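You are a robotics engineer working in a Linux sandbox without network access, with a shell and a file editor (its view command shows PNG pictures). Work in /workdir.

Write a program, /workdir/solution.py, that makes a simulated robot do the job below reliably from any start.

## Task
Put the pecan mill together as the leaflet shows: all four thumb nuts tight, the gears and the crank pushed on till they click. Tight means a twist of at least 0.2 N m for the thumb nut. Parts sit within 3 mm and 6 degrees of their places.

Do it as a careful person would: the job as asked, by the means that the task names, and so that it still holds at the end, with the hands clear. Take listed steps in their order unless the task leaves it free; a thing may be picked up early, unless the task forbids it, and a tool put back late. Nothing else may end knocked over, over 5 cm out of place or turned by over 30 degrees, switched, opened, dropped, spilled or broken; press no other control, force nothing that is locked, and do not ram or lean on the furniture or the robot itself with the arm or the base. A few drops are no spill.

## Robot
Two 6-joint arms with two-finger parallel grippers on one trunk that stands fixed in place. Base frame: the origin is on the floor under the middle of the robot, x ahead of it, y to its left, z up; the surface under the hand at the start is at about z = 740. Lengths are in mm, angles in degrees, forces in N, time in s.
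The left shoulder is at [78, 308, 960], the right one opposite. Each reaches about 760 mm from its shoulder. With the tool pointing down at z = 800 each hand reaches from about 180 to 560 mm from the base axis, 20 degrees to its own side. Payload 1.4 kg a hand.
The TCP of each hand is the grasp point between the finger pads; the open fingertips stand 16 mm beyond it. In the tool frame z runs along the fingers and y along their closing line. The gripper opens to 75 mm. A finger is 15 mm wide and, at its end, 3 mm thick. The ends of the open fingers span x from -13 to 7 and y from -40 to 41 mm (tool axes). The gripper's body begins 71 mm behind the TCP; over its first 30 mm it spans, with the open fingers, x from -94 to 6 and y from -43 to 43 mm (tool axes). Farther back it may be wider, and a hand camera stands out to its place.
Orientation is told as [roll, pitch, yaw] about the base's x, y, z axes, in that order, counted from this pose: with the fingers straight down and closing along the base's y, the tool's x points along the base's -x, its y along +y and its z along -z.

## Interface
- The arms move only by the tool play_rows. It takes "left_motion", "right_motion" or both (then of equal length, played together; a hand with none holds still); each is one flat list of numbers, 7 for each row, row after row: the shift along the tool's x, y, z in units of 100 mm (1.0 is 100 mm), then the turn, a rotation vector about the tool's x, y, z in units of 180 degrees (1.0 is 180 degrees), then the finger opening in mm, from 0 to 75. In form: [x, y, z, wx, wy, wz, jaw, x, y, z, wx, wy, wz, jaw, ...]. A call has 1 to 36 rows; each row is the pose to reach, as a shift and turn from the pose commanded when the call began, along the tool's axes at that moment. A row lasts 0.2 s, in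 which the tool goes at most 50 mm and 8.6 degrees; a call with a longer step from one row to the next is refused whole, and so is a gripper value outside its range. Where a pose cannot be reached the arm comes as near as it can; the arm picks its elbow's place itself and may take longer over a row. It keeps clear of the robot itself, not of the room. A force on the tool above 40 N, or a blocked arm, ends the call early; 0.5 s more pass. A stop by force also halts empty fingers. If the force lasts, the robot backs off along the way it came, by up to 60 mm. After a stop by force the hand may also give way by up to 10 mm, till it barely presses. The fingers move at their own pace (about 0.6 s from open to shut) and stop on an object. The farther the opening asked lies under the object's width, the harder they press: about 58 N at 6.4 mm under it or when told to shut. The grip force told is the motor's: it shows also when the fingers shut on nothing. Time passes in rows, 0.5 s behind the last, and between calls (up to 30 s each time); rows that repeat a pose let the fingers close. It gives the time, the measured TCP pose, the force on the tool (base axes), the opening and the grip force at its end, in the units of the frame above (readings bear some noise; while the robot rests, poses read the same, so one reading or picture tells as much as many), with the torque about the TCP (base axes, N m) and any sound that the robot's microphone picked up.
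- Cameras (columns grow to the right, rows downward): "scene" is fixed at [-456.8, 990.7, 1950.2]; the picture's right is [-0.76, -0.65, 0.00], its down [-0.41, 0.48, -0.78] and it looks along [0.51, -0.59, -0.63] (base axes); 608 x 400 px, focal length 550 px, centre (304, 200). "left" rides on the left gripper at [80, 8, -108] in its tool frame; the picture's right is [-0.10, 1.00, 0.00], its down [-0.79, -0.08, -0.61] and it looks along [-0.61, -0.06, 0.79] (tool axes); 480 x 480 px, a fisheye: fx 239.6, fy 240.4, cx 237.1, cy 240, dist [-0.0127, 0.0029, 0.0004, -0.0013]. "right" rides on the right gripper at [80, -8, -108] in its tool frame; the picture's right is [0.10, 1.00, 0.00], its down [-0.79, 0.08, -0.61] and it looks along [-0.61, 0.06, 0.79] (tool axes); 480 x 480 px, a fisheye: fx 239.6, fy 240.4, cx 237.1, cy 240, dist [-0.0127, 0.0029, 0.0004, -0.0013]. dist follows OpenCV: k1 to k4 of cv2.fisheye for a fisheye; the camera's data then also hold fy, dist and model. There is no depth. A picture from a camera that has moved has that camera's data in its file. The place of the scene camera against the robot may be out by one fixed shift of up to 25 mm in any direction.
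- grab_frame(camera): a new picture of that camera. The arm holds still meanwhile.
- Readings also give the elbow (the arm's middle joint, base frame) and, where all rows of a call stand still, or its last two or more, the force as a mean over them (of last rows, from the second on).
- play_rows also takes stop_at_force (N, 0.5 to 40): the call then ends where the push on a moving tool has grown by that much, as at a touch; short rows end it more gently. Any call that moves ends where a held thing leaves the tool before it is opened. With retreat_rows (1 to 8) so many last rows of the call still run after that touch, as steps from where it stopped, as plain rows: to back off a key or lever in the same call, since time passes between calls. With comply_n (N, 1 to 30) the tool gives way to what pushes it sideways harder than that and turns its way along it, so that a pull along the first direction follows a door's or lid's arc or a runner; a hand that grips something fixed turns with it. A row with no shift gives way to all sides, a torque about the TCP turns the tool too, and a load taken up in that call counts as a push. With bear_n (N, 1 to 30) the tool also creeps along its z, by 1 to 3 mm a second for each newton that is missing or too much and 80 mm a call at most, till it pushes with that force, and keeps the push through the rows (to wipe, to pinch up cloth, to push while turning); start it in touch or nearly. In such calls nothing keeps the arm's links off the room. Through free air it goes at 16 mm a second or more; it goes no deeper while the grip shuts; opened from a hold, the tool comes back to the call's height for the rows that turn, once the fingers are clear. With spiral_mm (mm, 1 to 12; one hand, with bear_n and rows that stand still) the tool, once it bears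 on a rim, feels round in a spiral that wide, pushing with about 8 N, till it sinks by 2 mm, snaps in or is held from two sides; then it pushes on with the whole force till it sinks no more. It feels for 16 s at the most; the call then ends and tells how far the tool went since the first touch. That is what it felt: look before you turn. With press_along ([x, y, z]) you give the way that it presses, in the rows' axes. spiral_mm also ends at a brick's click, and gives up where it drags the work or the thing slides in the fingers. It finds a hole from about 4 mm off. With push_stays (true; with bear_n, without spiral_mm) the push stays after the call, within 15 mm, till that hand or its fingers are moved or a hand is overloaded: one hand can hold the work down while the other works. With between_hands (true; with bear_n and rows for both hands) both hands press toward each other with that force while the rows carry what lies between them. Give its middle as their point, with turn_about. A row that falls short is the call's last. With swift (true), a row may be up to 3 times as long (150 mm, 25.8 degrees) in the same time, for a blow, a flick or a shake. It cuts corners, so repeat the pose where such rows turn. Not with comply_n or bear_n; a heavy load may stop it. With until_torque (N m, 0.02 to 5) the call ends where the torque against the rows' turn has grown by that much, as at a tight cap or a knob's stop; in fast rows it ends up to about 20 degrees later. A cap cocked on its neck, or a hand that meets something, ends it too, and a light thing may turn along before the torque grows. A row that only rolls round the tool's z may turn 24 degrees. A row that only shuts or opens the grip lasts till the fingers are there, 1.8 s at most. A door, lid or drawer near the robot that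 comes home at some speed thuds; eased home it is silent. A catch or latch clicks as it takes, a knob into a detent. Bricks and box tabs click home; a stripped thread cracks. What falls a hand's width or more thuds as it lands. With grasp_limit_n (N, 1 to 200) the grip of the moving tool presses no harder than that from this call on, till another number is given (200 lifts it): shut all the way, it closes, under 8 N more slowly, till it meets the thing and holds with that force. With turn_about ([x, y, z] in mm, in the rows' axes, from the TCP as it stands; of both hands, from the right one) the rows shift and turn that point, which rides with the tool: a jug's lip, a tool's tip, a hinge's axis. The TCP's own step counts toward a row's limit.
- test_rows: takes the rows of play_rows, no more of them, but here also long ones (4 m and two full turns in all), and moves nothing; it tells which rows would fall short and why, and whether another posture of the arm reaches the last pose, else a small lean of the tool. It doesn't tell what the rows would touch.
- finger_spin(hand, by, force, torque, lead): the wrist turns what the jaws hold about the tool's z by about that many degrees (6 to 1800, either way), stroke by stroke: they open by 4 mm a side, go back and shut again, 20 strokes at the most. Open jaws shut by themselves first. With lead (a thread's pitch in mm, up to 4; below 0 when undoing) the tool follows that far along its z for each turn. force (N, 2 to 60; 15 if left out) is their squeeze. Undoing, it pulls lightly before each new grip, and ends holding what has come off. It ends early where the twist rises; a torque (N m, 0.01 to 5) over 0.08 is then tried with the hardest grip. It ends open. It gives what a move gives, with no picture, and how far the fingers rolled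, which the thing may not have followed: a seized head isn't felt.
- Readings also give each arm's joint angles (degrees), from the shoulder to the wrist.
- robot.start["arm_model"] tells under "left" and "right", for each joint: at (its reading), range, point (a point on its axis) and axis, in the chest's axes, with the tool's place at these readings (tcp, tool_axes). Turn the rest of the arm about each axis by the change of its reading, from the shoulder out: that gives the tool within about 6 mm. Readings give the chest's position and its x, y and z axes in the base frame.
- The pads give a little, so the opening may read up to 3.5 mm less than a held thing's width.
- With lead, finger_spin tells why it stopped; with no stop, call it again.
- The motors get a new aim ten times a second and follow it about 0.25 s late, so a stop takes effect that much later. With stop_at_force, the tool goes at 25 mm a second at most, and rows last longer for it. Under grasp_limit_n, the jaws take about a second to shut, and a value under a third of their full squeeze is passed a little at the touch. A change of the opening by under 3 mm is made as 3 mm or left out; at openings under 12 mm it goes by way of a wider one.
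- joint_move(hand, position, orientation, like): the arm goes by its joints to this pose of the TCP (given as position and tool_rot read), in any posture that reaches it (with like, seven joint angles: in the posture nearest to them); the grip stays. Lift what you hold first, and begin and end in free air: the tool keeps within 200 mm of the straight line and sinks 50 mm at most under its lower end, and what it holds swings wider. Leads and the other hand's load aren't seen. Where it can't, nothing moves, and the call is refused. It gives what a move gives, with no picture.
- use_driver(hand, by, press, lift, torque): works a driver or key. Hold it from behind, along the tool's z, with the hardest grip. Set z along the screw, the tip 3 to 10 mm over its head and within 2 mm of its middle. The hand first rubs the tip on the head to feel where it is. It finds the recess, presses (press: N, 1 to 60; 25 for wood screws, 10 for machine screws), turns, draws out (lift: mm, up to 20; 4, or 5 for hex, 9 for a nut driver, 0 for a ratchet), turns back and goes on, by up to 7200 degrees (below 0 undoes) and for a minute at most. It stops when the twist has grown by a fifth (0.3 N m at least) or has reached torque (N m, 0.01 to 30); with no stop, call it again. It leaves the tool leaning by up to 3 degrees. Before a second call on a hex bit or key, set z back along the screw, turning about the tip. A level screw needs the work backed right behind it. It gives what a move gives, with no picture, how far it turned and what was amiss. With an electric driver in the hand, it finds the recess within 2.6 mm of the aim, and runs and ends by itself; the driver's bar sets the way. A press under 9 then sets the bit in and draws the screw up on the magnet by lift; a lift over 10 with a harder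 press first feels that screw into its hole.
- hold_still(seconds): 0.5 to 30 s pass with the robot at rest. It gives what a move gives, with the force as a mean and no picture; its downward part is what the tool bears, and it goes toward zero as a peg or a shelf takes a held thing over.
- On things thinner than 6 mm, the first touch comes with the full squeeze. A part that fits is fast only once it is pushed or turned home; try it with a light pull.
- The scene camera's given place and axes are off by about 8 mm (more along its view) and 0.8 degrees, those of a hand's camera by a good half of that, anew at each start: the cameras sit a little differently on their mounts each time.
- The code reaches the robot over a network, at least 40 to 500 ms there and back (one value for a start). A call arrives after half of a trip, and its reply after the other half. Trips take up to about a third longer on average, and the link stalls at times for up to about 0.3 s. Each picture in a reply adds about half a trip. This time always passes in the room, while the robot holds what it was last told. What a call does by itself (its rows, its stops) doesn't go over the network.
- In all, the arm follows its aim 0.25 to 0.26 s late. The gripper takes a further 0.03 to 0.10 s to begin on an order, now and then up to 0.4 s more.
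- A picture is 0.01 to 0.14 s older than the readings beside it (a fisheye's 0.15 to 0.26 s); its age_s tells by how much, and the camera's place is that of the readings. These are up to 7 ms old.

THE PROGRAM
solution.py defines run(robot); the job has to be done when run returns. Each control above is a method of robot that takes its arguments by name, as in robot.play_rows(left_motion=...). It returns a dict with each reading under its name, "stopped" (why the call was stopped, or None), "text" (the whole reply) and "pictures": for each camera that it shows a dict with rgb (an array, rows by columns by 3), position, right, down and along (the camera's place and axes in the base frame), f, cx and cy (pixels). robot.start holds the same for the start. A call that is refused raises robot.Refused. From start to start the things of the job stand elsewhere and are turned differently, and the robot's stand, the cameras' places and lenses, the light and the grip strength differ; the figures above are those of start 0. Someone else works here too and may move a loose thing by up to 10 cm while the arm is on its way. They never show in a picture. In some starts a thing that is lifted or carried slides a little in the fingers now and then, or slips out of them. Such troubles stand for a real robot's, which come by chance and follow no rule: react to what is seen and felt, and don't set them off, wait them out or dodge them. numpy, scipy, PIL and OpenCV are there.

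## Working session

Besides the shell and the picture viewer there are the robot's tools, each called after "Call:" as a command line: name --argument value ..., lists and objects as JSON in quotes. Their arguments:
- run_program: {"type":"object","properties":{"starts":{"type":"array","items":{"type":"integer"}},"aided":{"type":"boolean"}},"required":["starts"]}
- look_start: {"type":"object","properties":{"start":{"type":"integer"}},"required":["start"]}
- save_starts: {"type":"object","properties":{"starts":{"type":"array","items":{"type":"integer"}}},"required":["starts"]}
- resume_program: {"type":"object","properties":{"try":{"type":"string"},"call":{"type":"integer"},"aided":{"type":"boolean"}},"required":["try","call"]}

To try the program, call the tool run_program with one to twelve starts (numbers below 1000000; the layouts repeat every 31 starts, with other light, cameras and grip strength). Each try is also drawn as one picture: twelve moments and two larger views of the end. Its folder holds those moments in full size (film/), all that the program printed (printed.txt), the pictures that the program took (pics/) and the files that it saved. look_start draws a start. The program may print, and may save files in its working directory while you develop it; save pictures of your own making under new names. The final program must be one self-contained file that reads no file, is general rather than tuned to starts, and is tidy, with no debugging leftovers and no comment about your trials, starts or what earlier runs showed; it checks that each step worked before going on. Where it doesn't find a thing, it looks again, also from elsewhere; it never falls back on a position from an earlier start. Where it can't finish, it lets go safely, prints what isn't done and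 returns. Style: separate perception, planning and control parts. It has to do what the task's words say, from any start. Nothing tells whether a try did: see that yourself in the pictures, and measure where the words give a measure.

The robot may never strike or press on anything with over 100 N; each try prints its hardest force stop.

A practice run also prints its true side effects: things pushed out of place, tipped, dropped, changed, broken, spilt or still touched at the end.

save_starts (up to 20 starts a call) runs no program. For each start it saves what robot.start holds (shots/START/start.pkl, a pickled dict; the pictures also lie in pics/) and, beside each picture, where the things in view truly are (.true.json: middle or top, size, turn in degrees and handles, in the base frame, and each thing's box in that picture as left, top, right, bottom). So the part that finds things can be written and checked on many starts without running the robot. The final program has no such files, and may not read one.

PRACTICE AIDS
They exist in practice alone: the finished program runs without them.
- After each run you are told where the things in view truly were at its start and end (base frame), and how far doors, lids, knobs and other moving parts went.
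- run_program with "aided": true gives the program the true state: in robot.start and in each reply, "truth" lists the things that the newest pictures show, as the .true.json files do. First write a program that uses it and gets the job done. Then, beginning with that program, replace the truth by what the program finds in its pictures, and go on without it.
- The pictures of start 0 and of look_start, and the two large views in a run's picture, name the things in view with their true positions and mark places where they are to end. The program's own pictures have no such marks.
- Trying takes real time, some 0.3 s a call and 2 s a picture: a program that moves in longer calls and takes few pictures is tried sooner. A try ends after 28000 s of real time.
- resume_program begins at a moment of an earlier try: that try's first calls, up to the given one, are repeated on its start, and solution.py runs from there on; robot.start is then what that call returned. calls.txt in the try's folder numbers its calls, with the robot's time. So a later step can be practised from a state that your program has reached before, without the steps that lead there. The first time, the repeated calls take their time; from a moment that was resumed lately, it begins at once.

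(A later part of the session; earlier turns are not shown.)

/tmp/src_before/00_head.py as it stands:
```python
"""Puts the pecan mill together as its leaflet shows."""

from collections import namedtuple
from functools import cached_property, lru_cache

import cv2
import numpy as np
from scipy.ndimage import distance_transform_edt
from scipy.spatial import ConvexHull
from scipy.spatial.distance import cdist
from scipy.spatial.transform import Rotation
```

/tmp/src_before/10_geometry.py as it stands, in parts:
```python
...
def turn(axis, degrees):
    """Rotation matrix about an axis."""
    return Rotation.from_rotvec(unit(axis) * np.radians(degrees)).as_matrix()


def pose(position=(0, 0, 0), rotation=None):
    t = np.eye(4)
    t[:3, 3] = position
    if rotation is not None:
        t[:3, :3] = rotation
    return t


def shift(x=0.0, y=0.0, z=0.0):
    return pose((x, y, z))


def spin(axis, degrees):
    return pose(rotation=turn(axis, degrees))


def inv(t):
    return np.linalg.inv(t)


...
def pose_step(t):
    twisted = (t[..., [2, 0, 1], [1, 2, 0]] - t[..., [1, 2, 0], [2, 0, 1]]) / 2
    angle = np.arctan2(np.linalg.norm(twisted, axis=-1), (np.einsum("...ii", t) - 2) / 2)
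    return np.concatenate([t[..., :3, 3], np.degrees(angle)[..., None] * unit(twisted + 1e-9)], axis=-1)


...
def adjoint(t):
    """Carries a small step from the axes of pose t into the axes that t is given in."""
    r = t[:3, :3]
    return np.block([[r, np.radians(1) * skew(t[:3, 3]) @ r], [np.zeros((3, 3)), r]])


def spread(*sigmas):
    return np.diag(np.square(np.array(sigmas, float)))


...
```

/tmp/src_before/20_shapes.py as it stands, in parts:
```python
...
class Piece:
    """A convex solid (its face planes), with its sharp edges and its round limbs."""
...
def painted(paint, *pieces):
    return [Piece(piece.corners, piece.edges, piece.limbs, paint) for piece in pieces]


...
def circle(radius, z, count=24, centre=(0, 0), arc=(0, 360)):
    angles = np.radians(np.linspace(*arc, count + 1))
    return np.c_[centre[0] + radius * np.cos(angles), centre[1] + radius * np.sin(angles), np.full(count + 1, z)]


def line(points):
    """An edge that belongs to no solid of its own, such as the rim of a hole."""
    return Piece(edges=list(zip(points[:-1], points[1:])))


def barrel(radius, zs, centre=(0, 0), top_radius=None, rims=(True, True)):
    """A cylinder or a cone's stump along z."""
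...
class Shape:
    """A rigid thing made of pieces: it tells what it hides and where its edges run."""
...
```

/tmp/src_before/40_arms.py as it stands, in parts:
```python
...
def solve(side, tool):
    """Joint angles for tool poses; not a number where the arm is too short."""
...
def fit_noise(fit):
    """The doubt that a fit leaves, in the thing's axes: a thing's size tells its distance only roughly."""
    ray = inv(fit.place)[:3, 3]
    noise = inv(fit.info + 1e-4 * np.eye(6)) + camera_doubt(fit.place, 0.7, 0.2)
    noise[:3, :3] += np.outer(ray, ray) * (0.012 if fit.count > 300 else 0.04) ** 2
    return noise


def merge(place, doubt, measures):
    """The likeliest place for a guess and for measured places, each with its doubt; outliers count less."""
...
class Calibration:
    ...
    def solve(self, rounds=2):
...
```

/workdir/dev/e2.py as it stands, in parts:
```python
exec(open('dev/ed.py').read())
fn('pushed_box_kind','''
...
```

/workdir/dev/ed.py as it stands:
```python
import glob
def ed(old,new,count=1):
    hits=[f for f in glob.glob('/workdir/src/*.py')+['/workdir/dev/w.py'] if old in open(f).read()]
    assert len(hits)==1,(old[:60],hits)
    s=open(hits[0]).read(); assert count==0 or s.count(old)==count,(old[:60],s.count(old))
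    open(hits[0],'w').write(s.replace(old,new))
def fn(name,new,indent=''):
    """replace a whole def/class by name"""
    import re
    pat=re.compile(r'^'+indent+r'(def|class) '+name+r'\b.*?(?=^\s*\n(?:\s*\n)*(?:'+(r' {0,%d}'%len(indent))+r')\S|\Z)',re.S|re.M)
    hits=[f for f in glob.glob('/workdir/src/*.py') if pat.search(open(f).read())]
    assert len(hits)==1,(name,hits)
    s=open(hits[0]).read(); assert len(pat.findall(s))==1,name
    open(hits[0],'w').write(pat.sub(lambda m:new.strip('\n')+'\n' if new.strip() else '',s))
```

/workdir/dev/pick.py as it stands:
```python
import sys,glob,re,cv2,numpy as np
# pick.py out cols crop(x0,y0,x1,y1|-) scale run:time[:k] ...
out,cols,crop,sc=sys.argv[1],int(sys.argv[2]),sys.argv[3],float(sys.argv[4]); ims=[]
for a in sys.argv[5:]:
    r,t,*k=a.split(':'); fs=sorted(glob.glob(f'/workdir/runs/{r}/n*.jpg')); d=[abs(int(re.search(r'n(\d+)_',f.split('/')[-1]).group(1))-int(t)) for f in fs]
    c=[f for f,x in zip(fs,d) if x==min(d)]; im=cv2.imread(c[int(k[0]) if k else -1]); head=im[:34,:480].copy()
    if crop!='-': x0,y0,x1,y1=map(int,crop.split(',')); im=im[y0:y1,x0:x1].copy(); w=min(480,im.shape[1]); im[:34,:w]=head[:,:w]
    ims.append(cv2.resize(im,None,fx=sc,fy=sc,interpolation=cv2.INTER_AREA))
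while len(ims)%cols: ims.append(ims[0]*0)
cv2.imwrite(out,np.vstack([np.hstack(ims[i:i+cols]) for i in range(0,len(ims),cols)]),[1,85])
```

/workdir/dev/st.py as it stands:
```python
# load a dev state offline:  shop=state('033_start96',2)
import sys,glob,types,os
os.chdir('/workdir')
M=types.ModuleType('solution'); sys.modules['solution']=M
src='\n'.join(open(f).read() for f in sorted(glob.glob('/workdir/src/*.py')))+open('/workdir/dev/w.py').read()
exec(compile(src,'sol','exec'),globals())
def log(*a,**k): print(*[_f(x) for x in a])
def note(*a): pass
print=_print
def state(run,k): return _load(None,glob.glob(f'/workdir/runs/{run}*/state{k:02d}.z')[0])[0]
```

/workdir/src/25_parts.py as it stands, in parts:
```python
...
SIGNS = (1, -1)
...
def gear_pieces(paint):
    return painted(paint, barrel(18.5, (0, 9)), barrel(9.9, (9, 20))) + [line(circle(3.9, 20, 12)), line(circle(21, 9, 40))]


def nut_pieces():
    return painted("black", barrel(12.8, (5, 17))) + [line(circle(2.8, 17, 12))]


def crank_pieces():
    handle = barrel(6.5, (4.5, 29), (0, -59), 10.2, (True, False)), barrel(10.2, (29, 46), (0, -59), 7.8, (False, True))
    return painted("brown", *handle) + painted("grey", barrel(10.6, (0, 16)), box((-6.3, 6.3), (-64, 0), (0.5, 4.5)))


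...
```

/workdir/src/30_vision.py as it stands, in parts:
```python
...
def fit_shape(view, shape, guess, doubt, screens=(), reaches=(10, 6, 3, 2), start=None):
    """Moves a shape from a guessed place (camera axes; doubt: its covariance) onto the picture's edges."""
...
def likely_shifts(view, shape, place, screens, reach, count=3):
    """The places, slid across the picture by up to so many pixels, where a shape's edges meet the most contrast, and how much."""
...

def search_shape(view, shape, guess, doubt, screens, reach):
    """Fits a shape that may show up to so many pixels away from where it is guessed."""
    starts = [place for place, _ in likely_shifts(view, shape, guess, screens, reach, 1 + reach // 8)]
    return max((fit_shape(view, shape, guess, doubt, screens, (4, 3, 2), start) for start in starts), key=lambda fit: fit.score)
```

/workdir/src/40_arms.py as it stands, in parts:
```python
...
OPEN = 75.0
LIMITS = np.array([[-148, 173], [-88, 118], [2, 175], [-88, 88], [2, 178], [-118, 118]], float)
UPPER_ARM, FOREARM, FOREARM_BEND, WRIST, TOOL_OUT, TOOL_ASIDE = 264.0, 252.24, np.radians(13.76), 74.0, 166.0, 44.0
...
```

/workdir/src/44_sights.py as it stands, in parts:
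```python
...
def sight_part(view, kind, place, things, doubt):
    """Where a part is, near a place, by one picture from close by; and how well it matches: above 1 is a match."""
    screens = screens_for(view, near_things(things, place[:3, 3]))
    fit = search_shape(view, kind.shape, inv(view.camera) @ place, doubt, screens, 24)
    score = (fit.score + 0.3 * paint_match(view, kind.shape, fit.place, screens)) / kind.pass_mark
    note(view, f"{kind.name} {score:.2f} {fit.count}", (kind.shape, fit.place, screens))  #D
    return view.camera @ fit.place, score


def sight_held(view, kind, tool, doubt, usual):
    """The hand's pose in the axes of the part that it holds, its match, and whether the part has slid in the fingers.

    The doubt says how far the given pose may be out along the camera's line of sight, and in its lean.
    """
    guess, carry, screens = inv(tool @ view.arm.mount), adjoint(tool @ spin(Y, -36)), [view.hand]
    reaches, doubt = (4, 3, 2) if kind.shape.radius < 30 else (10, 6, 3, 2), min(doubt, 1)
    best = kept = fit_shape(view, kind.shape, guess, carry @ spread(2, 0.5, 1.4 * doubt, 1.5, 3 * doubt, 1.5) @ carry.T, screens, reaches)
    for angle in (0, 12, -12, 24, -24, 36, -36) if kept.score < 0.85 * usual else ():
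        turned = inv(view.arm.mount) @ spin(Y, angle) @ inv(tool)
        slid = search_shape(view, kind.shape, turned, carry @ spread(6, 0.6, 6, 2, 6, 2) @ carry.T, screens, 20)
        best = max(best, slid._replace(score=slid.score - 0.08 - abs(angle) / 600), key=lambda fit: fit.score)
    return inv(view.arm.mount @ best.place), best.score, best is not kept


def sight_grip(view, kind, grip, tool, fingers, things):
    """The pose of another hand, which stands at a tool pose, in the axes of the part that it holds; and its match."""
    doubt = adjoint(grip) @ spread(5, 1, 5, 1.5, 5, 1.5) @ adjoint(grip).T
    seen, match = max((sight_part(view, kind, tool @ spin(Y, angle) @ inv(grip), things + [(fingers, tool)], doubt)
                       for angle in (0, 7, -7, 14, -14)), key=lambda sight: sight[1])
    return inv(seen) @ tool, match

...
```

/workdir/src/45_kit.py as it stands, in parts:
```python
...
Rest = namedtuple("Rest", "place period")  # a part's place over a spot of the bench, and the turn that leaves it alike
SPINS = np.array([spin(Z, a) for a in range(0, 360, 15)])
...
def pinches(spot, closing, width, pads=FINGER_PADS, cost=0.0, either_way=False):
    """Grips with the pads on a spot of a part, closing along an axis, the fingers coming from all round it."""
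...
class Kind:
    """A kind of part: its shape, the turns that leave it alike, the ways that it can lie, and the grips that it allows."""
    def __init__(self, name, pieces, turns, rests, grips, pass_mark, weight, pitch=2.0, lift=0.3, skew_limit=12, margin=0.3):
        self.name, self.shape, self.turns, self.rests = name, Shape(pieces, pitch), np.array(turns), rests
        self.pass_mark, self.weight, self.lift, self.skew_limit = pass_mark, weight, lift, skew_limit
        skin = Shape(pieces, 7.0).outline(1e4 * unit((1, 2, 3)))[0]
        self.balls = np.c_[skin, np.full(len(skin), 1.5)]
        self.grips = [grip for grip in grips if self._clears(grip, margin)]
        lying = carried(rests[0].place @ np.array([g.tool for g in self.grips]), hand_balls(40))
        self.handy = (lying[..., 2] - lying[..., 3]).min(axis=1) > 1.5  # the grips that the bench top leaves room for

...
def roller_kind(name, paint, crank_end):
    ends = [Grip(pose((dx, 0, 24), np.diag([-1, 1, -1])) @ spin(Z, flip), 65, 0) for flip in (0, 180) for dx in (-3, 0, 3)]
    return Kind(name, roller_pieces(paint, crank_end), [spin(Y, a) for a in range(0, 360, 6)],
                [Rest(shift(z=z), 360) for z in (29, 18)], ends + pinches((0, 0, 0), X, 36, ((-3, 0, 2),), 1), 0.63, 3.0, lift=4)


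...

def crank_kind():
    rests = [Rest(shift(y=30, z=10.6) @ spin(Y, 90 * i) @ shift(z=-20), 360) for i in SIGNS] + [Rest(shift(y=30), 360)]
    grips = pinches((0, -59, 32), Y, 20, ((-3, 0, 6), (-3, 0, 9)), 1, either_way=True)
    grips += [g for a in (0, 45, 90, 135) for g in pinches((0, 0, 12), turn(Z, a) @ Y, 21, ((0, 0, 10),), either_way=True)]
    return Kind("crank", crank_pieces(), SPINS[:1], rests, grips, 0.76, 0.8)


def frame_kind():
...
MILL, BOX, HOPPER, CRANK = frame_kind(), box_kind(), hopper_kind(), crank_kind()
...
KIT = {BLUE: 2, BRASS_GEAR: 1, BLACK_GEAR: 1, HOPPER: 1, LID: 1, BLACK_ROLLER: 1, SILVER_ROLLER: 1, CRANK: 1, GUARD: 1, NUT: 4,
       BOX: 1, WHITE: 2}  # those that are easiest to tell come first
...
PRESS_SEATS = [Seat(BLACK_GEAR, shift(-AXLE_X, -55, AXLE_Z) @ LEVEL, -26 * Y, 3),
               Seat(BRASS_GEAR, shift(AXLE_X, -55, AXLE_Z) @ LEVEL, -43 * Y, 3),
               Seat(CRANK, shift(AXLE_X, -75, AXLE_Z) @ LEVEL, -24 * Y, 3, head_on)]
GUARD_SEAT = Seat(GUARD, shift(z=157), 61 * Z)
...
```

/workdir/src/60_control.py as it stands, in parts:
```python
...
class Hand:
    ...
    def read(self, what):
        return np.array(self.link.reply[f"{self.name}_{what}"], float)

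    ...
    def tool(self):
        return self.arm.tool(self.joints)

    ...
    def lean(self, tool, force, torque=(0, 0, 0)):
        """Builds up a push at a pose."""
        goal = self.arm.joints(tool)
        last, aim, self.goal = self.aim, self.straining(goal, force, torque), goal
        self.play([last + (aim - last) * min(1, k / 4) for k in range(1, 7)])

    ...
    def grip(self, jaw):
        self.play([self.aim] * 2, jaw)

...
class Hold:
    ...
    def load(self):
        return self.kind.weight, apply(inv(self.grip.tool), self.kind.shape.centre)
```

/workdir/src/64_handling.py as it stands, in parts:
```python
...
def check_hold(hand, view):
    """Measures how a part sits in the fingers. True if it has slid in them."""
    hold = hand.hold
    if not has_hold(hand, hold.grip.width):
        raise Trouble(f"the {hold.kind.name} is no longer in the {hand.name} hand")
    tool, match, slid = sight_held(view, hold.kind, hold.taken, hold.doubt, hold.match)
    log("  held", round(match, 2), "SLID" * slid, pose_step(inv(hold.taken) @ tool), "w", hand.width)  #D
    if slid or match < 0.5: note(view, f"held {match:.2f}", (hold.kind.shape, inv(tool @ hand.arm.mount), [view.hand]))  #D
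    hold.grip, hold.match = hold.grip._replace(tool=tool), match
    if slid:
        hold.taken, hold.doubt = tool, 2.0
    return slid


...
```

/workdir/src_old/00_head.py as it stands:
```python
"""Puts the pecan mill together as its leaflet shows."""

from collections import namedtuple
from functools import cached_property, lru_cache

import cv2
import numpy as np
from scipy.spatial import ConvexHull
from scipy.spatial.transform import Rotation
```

```bash
cd /workdir; cp -r src /tmp/src_038; rm -rf src_old; cp -r src src_038; cat > /tmp/e1.py <<'E'
exec(open('dev/ed.py').read())
# shapes
ed('''    return painted(paint, barrel(18.5, (0, 9)), barrel(9.9, (9, 20))) + [line(circle(3.9, 20, 12)), line(circle(21, 9, 40))]''',
'''    return painted(paint, barrel(18.9, (0, 9)), barrel(10.1, (9, 20))) + [line(circle(4, 20, 12)), line(circle(21.5, 9, 40))]''')
ed('''    return painted("black", barrel(12.8, (5, 17))) + [line(circle(2.8, 17, 12))]''',
'''    return painted("black", barrel(13.1, (5, 17)), Piece(barrel(6, (0, 5)).corners)) + [line(circle(2.8, 17, 12))]''')
ed('LIMITS = np.array([[-148, 173], [-88, 118],','LIMITS = np.array([[-148, 173], [-46, 118],')
fn('search_shape','''
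def search_shape(view, shape, guess, doubt, screens, reach):
    """Fits a shape that may show up to so many pixels away from where it is guessed."""
    def merit(fit):
        drift = pose_step(inv(guess) @ fit.place)
        return fit.score - 0.005 * min(drift @ np.linalg.solve(doubt, drift), 20)

    starts = [place for place, _ in likely_shifts(view, shape, guess, screens, reach, 1 + reach // 8)] + [guess] * (reach > 10)
    return max((fit_shape(view, shape, guess, doubt, screens, (4, 3, 2), start) for start in starts), key=merit)
''')
ed('''    note(view, f"{kind.name} {score:.2f} {fit.count}", (kind.shape, fit.place, screens))  #D
    return view.camera @ fit.place, score''','''    note(view, f"{kind.name} {score:.2f} {fit.count}", (kind.shape, fit.place, screens))  #D
    return merge(place, doubt, [(view.camera @ fit.place, fit_noise(fit))]), score''')
fn('sight_held','''
def sight_held(view, kind, tool, doubt, usual):
    """The hand's pose in the axes of the part that it holds, its match, and whether the part has slid in the fingers.

    The doubt says how far the given pose may be out along the camera's line of sight, and in its lean.
    """
    def doubts(across, along, lean):
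        carry = adjoint(tool @ spin(Y, -36))
        return carry @ spread(across, 0.5, along, 1.5, lean, 1.5) @ carry.T

    guess, screens = inv(tool @ view.arm.mount), [view.hand]
    reaches, doubt = ((4, 3, 2), 0.25) if kind.small else ((10, 6, 3, 2), min(doubt, 1))
    best = kept = fit_shape(view, kind.shape, guess, doubts(2, 1.4 * doubt, 3 * doubt), screens, reaches)
    for angle in (0, 12, -12, 24, -24, 36, -36)[:1 if kind.small else 7] if kept.score < 0.85 * usual else ():
        turned = inv(view.arm.mount) @ spin(Y, angle) @ inv(tool)
        slid = search_shape(view, kind.shape, turned, doubts(6, 0.5, 1) if kind.small else doubts(6, 6, 6), screens, 20)
        step = pose_step(view.arm.mount @ kept.place @ inv(view.arm.mount @ slid.place))
        if abs(step[1]) < 3 and np.linalg.norm(step[[0, 2, 4]]) > 3:
            best = max(best, slid._replace(score=slid.score - 0.08 - abs(angle) / 600), key=lambda fit: fit.score)
    return inv(view.arm.mount @ best.place), best.score, best is not kept
''')
ed('''        skin = Shape(pieces, 7.0).outline''','''        self.small = self.shape.radius < 30  # too small for a picture to tell its distance and its lean
        skin = Shape(pieces, 7.0).outline''')
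ed('pose((dx, 0, 24), np.diag([-1, 1, -1]))','pose((dx, 0, 22.3), np.diag([-1, 1, -1]))')
fn('head_on','''
def head_on(grip, degrees=31):
    """True for a grip on a hub that can push hard along the hub's axis."""
    return grip.tool[2, 2] < -np.cos(np.radians(degrees)) and np.hypot(*grip.tool[:2, 3]) < 12
''')
fn('crank_kind','''
def crank_kind():
    rests = [Rest(shift(y=30, z=10.6) @ spin(Y, 90 * i) @ shift(z=-20), 360) for i in SIGNS] + [Rest(shift(y=30), 360)]
    grips = [g._replace(cost=g.cost + 1 + g.tool[2, 2]) for a in range(0, 180, 30) for z in (11, 12.5)
             for g in pinches((0, 0, z), turn(Z, a) @ Y, 21, ((0, 0, 10),), z - 11.5, True)]
    return Kind("crank", crank_pieces(), SPINS[:1], rests, grips, 0.76, 0.8)
''')
ed('''-24 * Y, 3, head_on)]''','''-24 * Y, 3, lambda grip: head_on(grip, 55))]''')
E
python3 /tmp/e1.py; cat > dev/g7.py <<'E'
exec(open('/workdir/dev/st.py').read())
import json
print(len(CRANK.grips),CRANK.handy.sum(),PRESS_SEATS[2].serving.sum(),(CRANK.handy&PRESS_SEATS[2].serving).sum())
for g,h,s in zip(CRANK.grips,CRANK.handy,PRESS_SEATS[2].serving):
    if h: print(g.tool[:3,3].round(),'z',g.tool[:3,2].round(2),'y',g.tool[:3,1].round(2),'x',g.tool[:3,0].round(1),s,round(g.cost,1))
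print([len(k.grips) for k in KIT])
T=[]
for n in range(31):
    for f in glob.glob(f'shots/{n}/pics/*scene.true.json'):
        T+=[(x['tilt'],x['foot_top_z'],x['size']) for x in json.load(open(f))['things'] if x['name']=='crank']
print(T)
E
python3 dev/g7.py; ls runs/038_start118/n* | tail -40 | tr '\n' ' '; grep -n -A60 "STEP 19\|STEP 20" runs/038_start118/log.txt | tail -50 | cut -c1-170
```

```text
430 6 184 1
[-10.   0.  13.] z [ 1.   0.  -0.2] y [0. 1. 0.] x [-0.2  0.  -1. ] False 1.0
[-10.   0.  12.] z [1. 0. 0.] y [0. 1. 0.] x [ 0.  0. -1.] False 2.6
[-10.   0.  14.] z [ 1.   0.  -0.2] y [0. 1. 0.] x [-0.2  0.  -1. ] False 2.5
[-9.  0. 16.] z [ 0.9  0.  -0.3] y [0. 1. 0.] x [-0.3  0.  -0.9] False 2.3
[-9.  0. 17.] z [ 0.9  0.  -0.5] y [0. 1. 0.] x [-0.5  0.  -0.9] False 2.1
[-8.  0. 19.] z [ 0.8  0.  -0.6] y [0. 1. 0.] x [-0.6  0.  -0.8] True 2.0
[317, 14, 14, 28, 92, 37, 36, 430, 130, 72, 28, 320]
[(85, [736.0, 767.0], [22.0, 79.0, 46.0]), (85, [736.0, 767.0], [22.0, 79.0, 46.0]), (85, [736.0, 767.0], [22.0, 79.0, 46.0]), (85, [736.0, 767.0], [22.0, 79.0, 46.0]), (86, [736.0, 766.0], [22.0, 79.0, 46.0]), (85, [736.0, 767.0], [22.0, 79.0, 46.0]), (85, [736.0, 767.0], [22.0, 79.0, 46.0]), (85, [736.0, 767.0], [22.0, 79.0, 46.0]), (85, [736.0, 767.0], [22.0, 79.0, 46.0]), (85, [736.0, 767.0], [22.0, 79.0, 46.0]), (85, [736.0, 767.0], [22.0, 79.0, 46.0]), (85, [736.0, 767.0], [22.0, 79.0, 46.0]), (0, [740.0, 786.0], [22.0, 79.0, 46.0]), (85, [736.0, 767.0], [22.0, 79.0, 46.0]), (85, [736.0, 767.0], [22.0, 79.0, 46.0]), (85, [736.0, 767.0], [22.0, 79.0, 46.0]), (85, [736.0, 767.0], [22.0, 79.0, 46.0]), (85, [736.0, 767.0], [22.0, 79.0, 46.0]), (85, [736.0, 767.0], [22.0, 79.0, 46.0]), (85, [736.0, 767.0], [22.0, 79.0, 46.0]), (85, [736.0, 767.0], [22.0, 79.0, 46.0]),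 (85, [736.0, 767.0], [22.0, 79.0, 46.0]), (85, [736.0, 767.0], [22.0, 79.0, 46.0]), (85, [736.0, 767.0], [22.0, 79.0, 46.0]), (85, [736.0, 767.0], [22.0, 79.0, 46.0]), (85, [736.0, 767.0], [22.0, 79.0, 46.0]), (85, [736.0, 767.0], [22.0, 79.0, 46.0]), (85, [736.0, 767.0], [22.0, 79.0, 46.0]), (85, [736.0, 767.0], [22.0, 79.0, 46.0]), (85, [736.0, 767.0], [22.0, 79.0, 46.0]), (85, [736.0, 767.0], [22.0, 79.0, 46.0])]
runs/038_start118/n3007_192.jpg runs/038_start118/n3007_193.jpg runs/038_start118/n3007_194.jpg runs/038_start118/n3007_195.jpg runs/038_start118/n3013_196.jpg runs/038_start118/n3038_197.jpg runs/038_start118/n3038_198.jpg runs/038_start118/n3049_199.jpg runs/038_start118/n3049_200.jpg runs/038_start118/n3049_201.jpg runs/038_start118/n3049_202.jpg runs/038_start118/n3049_203.jpg runs/038_start118/n3049_204.jpg runs/038_start118/n3058_205.jpg runs/038_start118/n3058_206.jpg runs/038_start118/n3089_207.jpg runs/038_start118/n3127_208.jpg runs/038_start118/n3127_209.jpg runs/038_start118/n3142_210.jpg runs/038_start118/n3144_211.jpg runs/038_start118/n3150_212.jpg runs/038_start118/n3181_213.jpg runs/038_start118/n3183_214.jpg runs/038_start118/n3223_215.jpg runs/038_start118/n3225_216.jpg runs/038_start118/n3251_217.jpg runs/038_start118/n3253_218.jpg runs/038_start118/n3258_219.jpg runs/038_start118/n3268_220.jpg runs/038_start118/n3273_221.jpg runs/038_start118/n3277_222.jpg runs/038_start118/n3278_223.jpg runs/038_start118/n3282_224.jpg runs/038_start118/n3284_225.jpg runs/038_start118/n3288_226.jpg runs/038_start118/n3289_227.jpg runs/038_start118/n3293_228.jpg runs/038_start118/n3295_229.jpg runs/038_start118/n3298_230.jpg runs/038_start118/n3300_231.jpg 574- 2749   mouth [20.8 -109.0 113.4] [TRUE [[24.4 -100.1 114.0] 1 90 [827.0 881.0]]]
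575- 2750   in 33.0 32.7 [1.8 0.6 0.0]
576- 2752   in 24.7 24.1 [1.0 0.1 0.0]
577- 2754   in 16.1 18.2 [0.1 0.7 0.0]
578- 2755   in 10.2 12.9 [-0.2 1.2 -0.0]
579- 2756   in 4.9 11.6 [-0.8 0.9 -0.0]
580- 2762   probe 0 10.2 [2.7 1.6 -1.4]
581- 2770   probe 3 7.5 [3.0 -0.6 -4.1]
582- 2771   in -0.5 4.4 [1.8 2.3 0.0]
583- 2779   probe 0 4.6 [2.8 2.1 0.2]
584- 2787   probe 3 4.3 [3.1 1.6 -0.1]
585- 2795   probe -3 4.6 [3.6 2.7 0.2]
586- 2804   probe 6 4.1 [2.9 1.3 -0.3]
587- 2812   probe 0 4.4 [3.4 2.2 -0.0]
588- 2819   probe -6 4.5 [5.7 3.1 0.1]
589- 2821   out 12.1
590- 2822   out 20.3
591- 2824   out 27.9
592- 2826   out 35.2
593- 2827   out 41.9
594- 2829   held 0.43  [1.5 0.2 -0.4 0.1 -1.9 0.4] w 18.7
595- 2829   mill right 0.58 [-1.5 -2.2 3.2 -0.5 0.6 -2.7]
596- 2834   aside -0.14 0.59 1.06 [25.8 -2.1 -4.9 1.3 18.2 0.4]
597- 2845   held 0.3 SLID [-2.7 -0.6 -15.2 1.5 -1.9 4.9] w 18.7
598- 2845 TROUBLE the brass gear has slid in the fingers @put_in>insert>take_aim
599- 2847 lay brass gear [484.0 -156.0 740.0]
600- 2859   held 0.4 SLID [15.3 -0.1 -17.7 -0.6 -11.4 -0.4] w 18.7
601- 2859 TROUBLE the brass gear has slid in the fingers @put_in>fetch>regrasp>lay_down
602- 2861 lay brass gear [484.0 -156.0 740.0]
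603- 2862   held 0.41  [-0.2 -0.0 -0.4 -0.2 0.2 0.1] w 18.7
604- 2867   down [2.0 -2.3 -6.4 -0.3 -0.9 -0.1]
605- 2872 take brass gear [484.0 -156.0 740.0] -1 cost 2.5 jaw 34 z [-0.1 0.5 -0.9]
606- 2879   see brass gear 0.95 [-5.2 -2.9 1.8 -0.0 -0.2 2.9]
607- 2881   see brass gear 1.07 [-0.9 -0.2 3.7 -0.1 0.2 -1.8]
608- 2884   shut [0.4 0.4 1.1 -0.2 0.3 0.2] w 20.0
609- 2886   held 0.37  [0.9 0.1 0.1 0.3 -0.1 -0.0] w 20.0
610- 2886 insert brass gear right z [0.9 0.2 -0.4]
611- 2913   held 0.41  [0.6 0.0 0.2 0.2 0.5 -0.0] w 19.8
612- 2913   mill right 0.62 [0.2 2.1 4.1 0.2 0.4 2.7]
613- 2919   held 0.42  [0.3 0.2 1.0 0.8 -1.4 0.5] w 19.8
614- 2919   mill right 0.5 [1.2 0.9 3.7 0.1 0.5 -0.8]
615- 2922   mouth [20.0 -110.1 110.9] [TRUE [[22.5 -101.2 112.0] 2 90 [824.0 879.0]]]
616- 2923   in 34.1 34.6 [-0.4 0.7 0.0]
617- 2924   in 26.6 27.7 [-0.7 0.8 -0.0]
618- 2926   in 19.7 23.6 [-1.3 1.1 -0.0]
619- 2927   in 15.6 22.8 [-2.8 0.6 -0.0]
620- 2933   probe 0 21.6 [1.3 1.9 -1.3]
621- 2940   probe 3 18.8 [3.1 0.0 -4.0]
622- 2942   in 10.8 9.6 [3.3 1.9 0.0]
623- 2944   in 1.6 5.4 [2.3 2.1 0.0]
```

```bash
cd /workdir; cat dev/dat.py | head -30; cat dev/p4.py | head -70; ls data | head -50 | tr '\n' ' '; grep -n "see crank" runs/038_start118/log.txt | head; python3 dev/pick.py /tmp/o.jpg 3 200,200,760,760 0.8 038_start118:3089 038_start118:3127:0 038_start118:3127:1
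```

```text
exec(open('/workdir/dev/lib.py').read())
def unpack(p): return dict(p,rgb=cv2.imdecode(p['rgb'],1))
def data(n):
    d=pickle.load(open(f'/workdir/data/{n}.pkl','rb')); d['start']['pictures']={k:unpack(v) for k,v in d['start']['pictures'].items()}
    for l in d['log']: l['pic']=unpack(l['pic'])
    return d
def read_pose(r,n): return pose(r[n+'_position'],Rotation.from_euler('xyz',r[n+'_tool_rot'],degrees=True).as_matrix()*(-1,1,-1))
def views_of(d):
    st=d['start']; arms={n:Arm(SIDES[n],inv(read_pose(st,n))@camera_pose(st['pictures'][n])) for n in SIDES}
    V=[]
    for n in SIDES: v=View(st['pictures'][n],arms[n],st[n+'_grip_width']); v.tag='start'; V.append(v)
    for l in d['log']: v=View(l['pic'],arms[l['hand']],l['width']); v.tag=l['tag']; V.append(v)
    return list(arms.values()),V
def true_mill(d):
    f=[t for t in d['things'] if 'mill frame' in t['name']][0]; return flat_pose(*f['centre'][:2],f['yaw'],740)@shift(0,4,0)
def _safe(a):
    import traceback
    try: return _F(a)
    except Exception: return f'{a} '+traceback.format_exc()[-500:]
def pool(f,items):
    global _F; _F=f
    import multiprocessing as mp
    cv2.setNumThreads(1)
    with mp.get_context('fork').Pool(2) as P: return P.map(_safe,items,1)
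ALL=list(range(64,95))
import os
def calibrated(n,fresh=False):
    d=data(n); arms,V=views_of(d); cal=Calibration(arms); fn=f'/workdir/data/cal{n}.pkl'
    if fresh or not os.path.exists(fn):
        for a in arms: a.mount=inv(max([fit_mount(v) for v in V if v.arm is a and v.tag in('start','park')],key=lambda f:f.score).place)
exec(open('/workdir/dev/p3.py').read().split('def f(n)')[0])
def g(n):
    arms,b=bench_of(n); t=time.process_time(); s=plan_shove(arms,b); out=f'{n}'
    if s is None: return out+' NONE'
    goal=s.way[-1]; out+=f' {yaw_of(b.mill):.0f}>({goal[0,3]:.0f} {goal[1,3]:.0f} {yaw_of(goal):.0f})'
    def aside(p,keep,tag):
        holds=any_picks(arms,p,b.obstacles(p)+b.clutter) or any_picks(arms,p,b.obstacles(p)); put=plan_aside(arms,b,holds,goal,keep) if holds else NO_PUT
        if put.hold: p.place=put.place
        return f' {tag}({p.kind.name} {len(holds)} {put.cost:.1f})'
    for p in s.in_the_way: out+=aside(p,s.kept_free,'aside')
    for p in stranded(arms,b,goal): out+=aside(p,s.kept_free,'strand')
    way=s.way
    while len(way)>1 and gap(way[0],way[-1])[0]+gap(way[0],way[-1])[1]>0.1:
        a,gr,c=plan_drag(arms,way,b.obstacles()[:1]+b.things()[1:]); out+=f' [{gr and gr.width} {c}/{len(way)}]'
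        if c<2: break
        way=way[c-1:]
    b.mill=goal
    for p in stranded(arms,b,goal): out+=aside(p,footprint((LANE,goal)),'strand2')
    for home in LEAFLET:
        seat=BOX_START if home is BOX_SEAT else home; pick=None
        if not any(p.kind is seat.kind for p in b.loose): continue
        for k in range(3):
            pick=plan_fetch(arms,b,seat)
            if pick is None:
                o=find_blocker(arms,b,seat)
                if not o: out+=f' FAIL({seat.kind.name})'; break
                out+=aside(o,footprint((LANE,goal)),'blocker'); continue
            hold=pick; done=False
            for j in range(3):
                obs=b.obstacles(pick.part); c=seat_strains(hold.arm,[hold.grip],seat,goal,obs,seat.serving[[g_ is hold.grip for g_ in seat.kind.grips].index(True)])
                if c.min()<np.inf: done=True; out+=f' hard({seat.kind.name} {pick.cost:.1f})'*int(pick.cost>5); break
                put=plan_regrasp(arms,b,[hold._replace(cost=0)],seat_costs(arms,seat,goal,obs),obs+b.clutter)
                if not put.hold: put=plan_regrasp(arms,b,[hold._replace(cost=0)],seat_costs(arms,seat,goal,obs),obs)
                out+=f' {"meet" if put.taker else "re"}({seat.kind.name}{f" {put.cost:.1f}"*int(put.cost>6)})'
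                if not put.taker: break
                hold=put.taker._replace(part=pick.part)
            if done or not put.hold: break
            pick.part.place=put.place
        else: out+=f' FAIL2({seat.kind.name})'
        b.loose.remove(pick.part if pick else next(p for p in b.loose if p.kind is seat.kind))
        if seat is BOX_START:
            p=Part(BOX,goal@shift(z=-3)@seat.place); out+=' NOKNOB'*(not picks(arms,p,b.obstacles(),seat_costs(arms,home,goal,b.obstacles())))
        if seat in NUT_SEATS:
            w=plan_sweep(arms,seat,goal,b.obstacles()); out+=' NOSWEEP' if w.arm is None else f' s{5*len(w.tools)-5}'*(len(w.tools)<9)
        if seat in PRESS_SEATS and pick and done:
            T=goal@seat.stops[c.argmin()]@hold.grip.tool; B=Balls(np.vstack([carried(T,hand_balls(20)),arm_balls(hold.arm.side,hold.arm.joints(T))]))
            q=picks([a for a in arms if a is not hold.arm],Part(HOPPER,goal@HOPPER_SEAT.place),b.obstacles(HOPPER_SEAT)+[(B,np.eye(4))]); out+='' if q else ' NOBRACE'
        b.seated[home]=home.place
    return out.replace(' bearing','').replace('thumb ','').replace('catch ','')+f' t{time.process_time()-t:.0f}'
print('\n'.join(pool(g,[int(a) for a in sys.argv[1:]] or ALL)))
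62.pkl 63.pkl 64.pkl 65.pkl 66.pkl 67.pkl 68.pkl 69.pkl 70.pkl 71.pkl 72.pkl 73.pkl 74.pkl 75.pkl 76.pkl 77.pkl 78.pkl 79.pkl 80.pkl 81.pkl 82.pkl 83.pkl 84.pkl 85.pkl 86.pkl 87.pkl 88.pkl 89.pkl 90.pkl 91.pkl 92.pkl 93.pkl 94.pkl cal64.pkl cal65.pkl cal66.pkl cal67.pkl cal68.pkl cal69.pkl cal70.pkl cal71.pkl cal72.pkl cal73.pkl cal74.pkl cal75.pkl cal76.pkl cal77.pkl cal78.pkl cal79.pkl cal80.pkl 665: 3142   see crank 0.88 [-3.2 1.8 -1.0 1.1 1.2 -1.3]
666: 3144   see crank 0.79 [1.3 0.1 -0.3 0.5 0.8 -0.8]
673: 3181   see crank 1.16 [1.1 1.8 -0.0 -0.2 1.2 0.0]
674: 3183   see crank 1.14 [0.3 -1.7 -1.1 0.8 0.9 0.2]
681: 3223   see crank 0.96 [-0.2 -1.6 0.7 1.7 1.3 -0.4]
682: 3225   see crank 0.86 [0.7 -0.7 0.0 -0.4 1.5 -0.8]
689: 3251   see crank 1.06 [-0.9 0.5 -4.8 1.7 0.2 -0.1]
690: 3253   see crank 1.03 [0.7 0.4 1.0 0.6 0.6 -0.1]
695: 3273   see crank 0.27 [4.0 -21.2 4.5 0.4 -1.3 3.0]
699: 3278   see crank 0.29 [6.6 8.6 -3.0 0.2 0.3 -1.2]
```

```bash
cd /workdir; wc -l src/*; cat mk.sh; cat src/00_head.py src/10_geometry.py
```

```text
    12 src/00_head.py
    88 src/10_geometry.py
   117 src/20_shapes.py
   107 src/25_parts.py
   230 src/30_vision.py
   193 src/40_arms.py
    71 src/42_bench.py
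   206 src/43_finder.py
   100 src/44_sights.py
   165 src/45_kit.py
    82 src/48_bench.py
   123 src/50_planning.py
   248 src/52_transfer.py
   134 src/54_millplan.py
   201 src/60_control.py
   166 src/62_shop.py
   156 src/64_handling.py
   377 src/66_fitting.py
    74 src/70_job.py
  2850 total
#!/bin/bash
# usage: mk.sh            -> final solution.py (debug lines stripped)
#        mk.sh w 'stmt'   -> dev build with dev/w.py and extra statements
cd /workdir
if [ $# = 0 ]; then (for f in src/*.py; do grep -v '  #D$' $f; echo; echo; done) | python3 -c "import sys;print(sys.stdin.read().rstrip())" > solution.py
else (for f in src/*.py; do cat $f; echo; echo; done; cat dev/$1.py; echo "$2") > solution.py; fi
python3 -m py_compile solution.py
"""Puts the pecan mill together as its leaflet shows."""

from collections import namedtuple
from contextlib import suppress
from functools import cached_property, lru_cache

import cv2
import numpy as np
from scipy.ndimage import distance_transform_edt
from scipy.spatial import ConvexHull
from scipy.spatial.distance import cdist
from scipy.spatial.transform import Rotation
# ---------------------------------------------------------------- geometry

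X, Y, Z = np.eye(3)


def unit(v):
    v = np.asarray(v, float)
    return v / (np.linalg.norm(v, axis=-1, keepdims=True) + 1e-12)


def turn(axis, degrees):
    """Rotation matrix about an axis."""
    return Rotation.from_rotvec(unit(axis) * np.radians(degrees)).as_matrix()


def pose(position=(0, 0, 0), rotation=None):
    t = np.eye(4)
    t[:3, 3] = position
    if rotation is not None:
        t[:3, :3] = rotation
    return t


def shift(x=0.0, y=0.0, z=0.0):
    return pose((x, y, z))


def spin(axis, degrees):
    return pose(rotation=turn(axis, degrees))


def inv(t):
    return np.linalg.inv(t)


def apply(t, points):
    return np.asarray(points, float) @ t[:3, :3].T + t[:3, 3]


def step_pose(step):
    """Pose from six numbers: a shift in mm and a rotation vector in degrees."""
    return pose(step[:3], Rotation.from_rotvec(np.radians(step[3:])).as_matrix())


def pose_step(t):
    twisted = (t[..., [2, 0, 1], [1, 2, 0]] - t[..., [1, 2, 0], [2, 0, 1]]) / 2
    angle = np.arctan2(np.linalg.norm(twisted, axis=-1), (np.einsum("...ii", t) - 2) / 2)
    return np.concatenate([t[..., :3, 3], np.degrees(angle)[..., None] * unit(twisted + 1e-9)], axis=-1)


def gap(a, b):
    """Distance and angle between two poses."""
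    step = pose_step(inv(a) @ b)
    return np.linalg.norm(step[..., :3], axis=-1), np.linalg.norm(step[..., 3:], axis=-1)


def blend(a, b, share):
    return a @ step_pose(pose_step(inv(a) @ b) * share)


def skew(v):
    return np.array([[0, -v[2], v[1]], [v[2], 0, -v[0]], [-v[1], v[0], 0]])


def adjoint(t):
    """Carries a small step from the axes of pose t into the axes that t is given in."""
    r = t[:3, :3]
    return np.block([[r, np.radians(1) * skew(t[:3, 3]) @ r], [np.zeros((3, 3)), r]])


def spread(*sigmas):
    return np.diag(np.square(np.array(sigmas, float)))


def flat_pose(x, y, yaw, z=0.0):
    return pose((x, y, z), turn(Z, yaw))


def yaw_of(t):
    return np.degrees(np.arctan2(t[1, 0] - t[0, 1], t[0, 0] + t[1, 1]))


def heading(v):
    return np.degrees(np.arctan2(v[1], v[0]))


def wrap(degrees, period=360.0):
    return (degrees + period / 2) % period - period / 2
```

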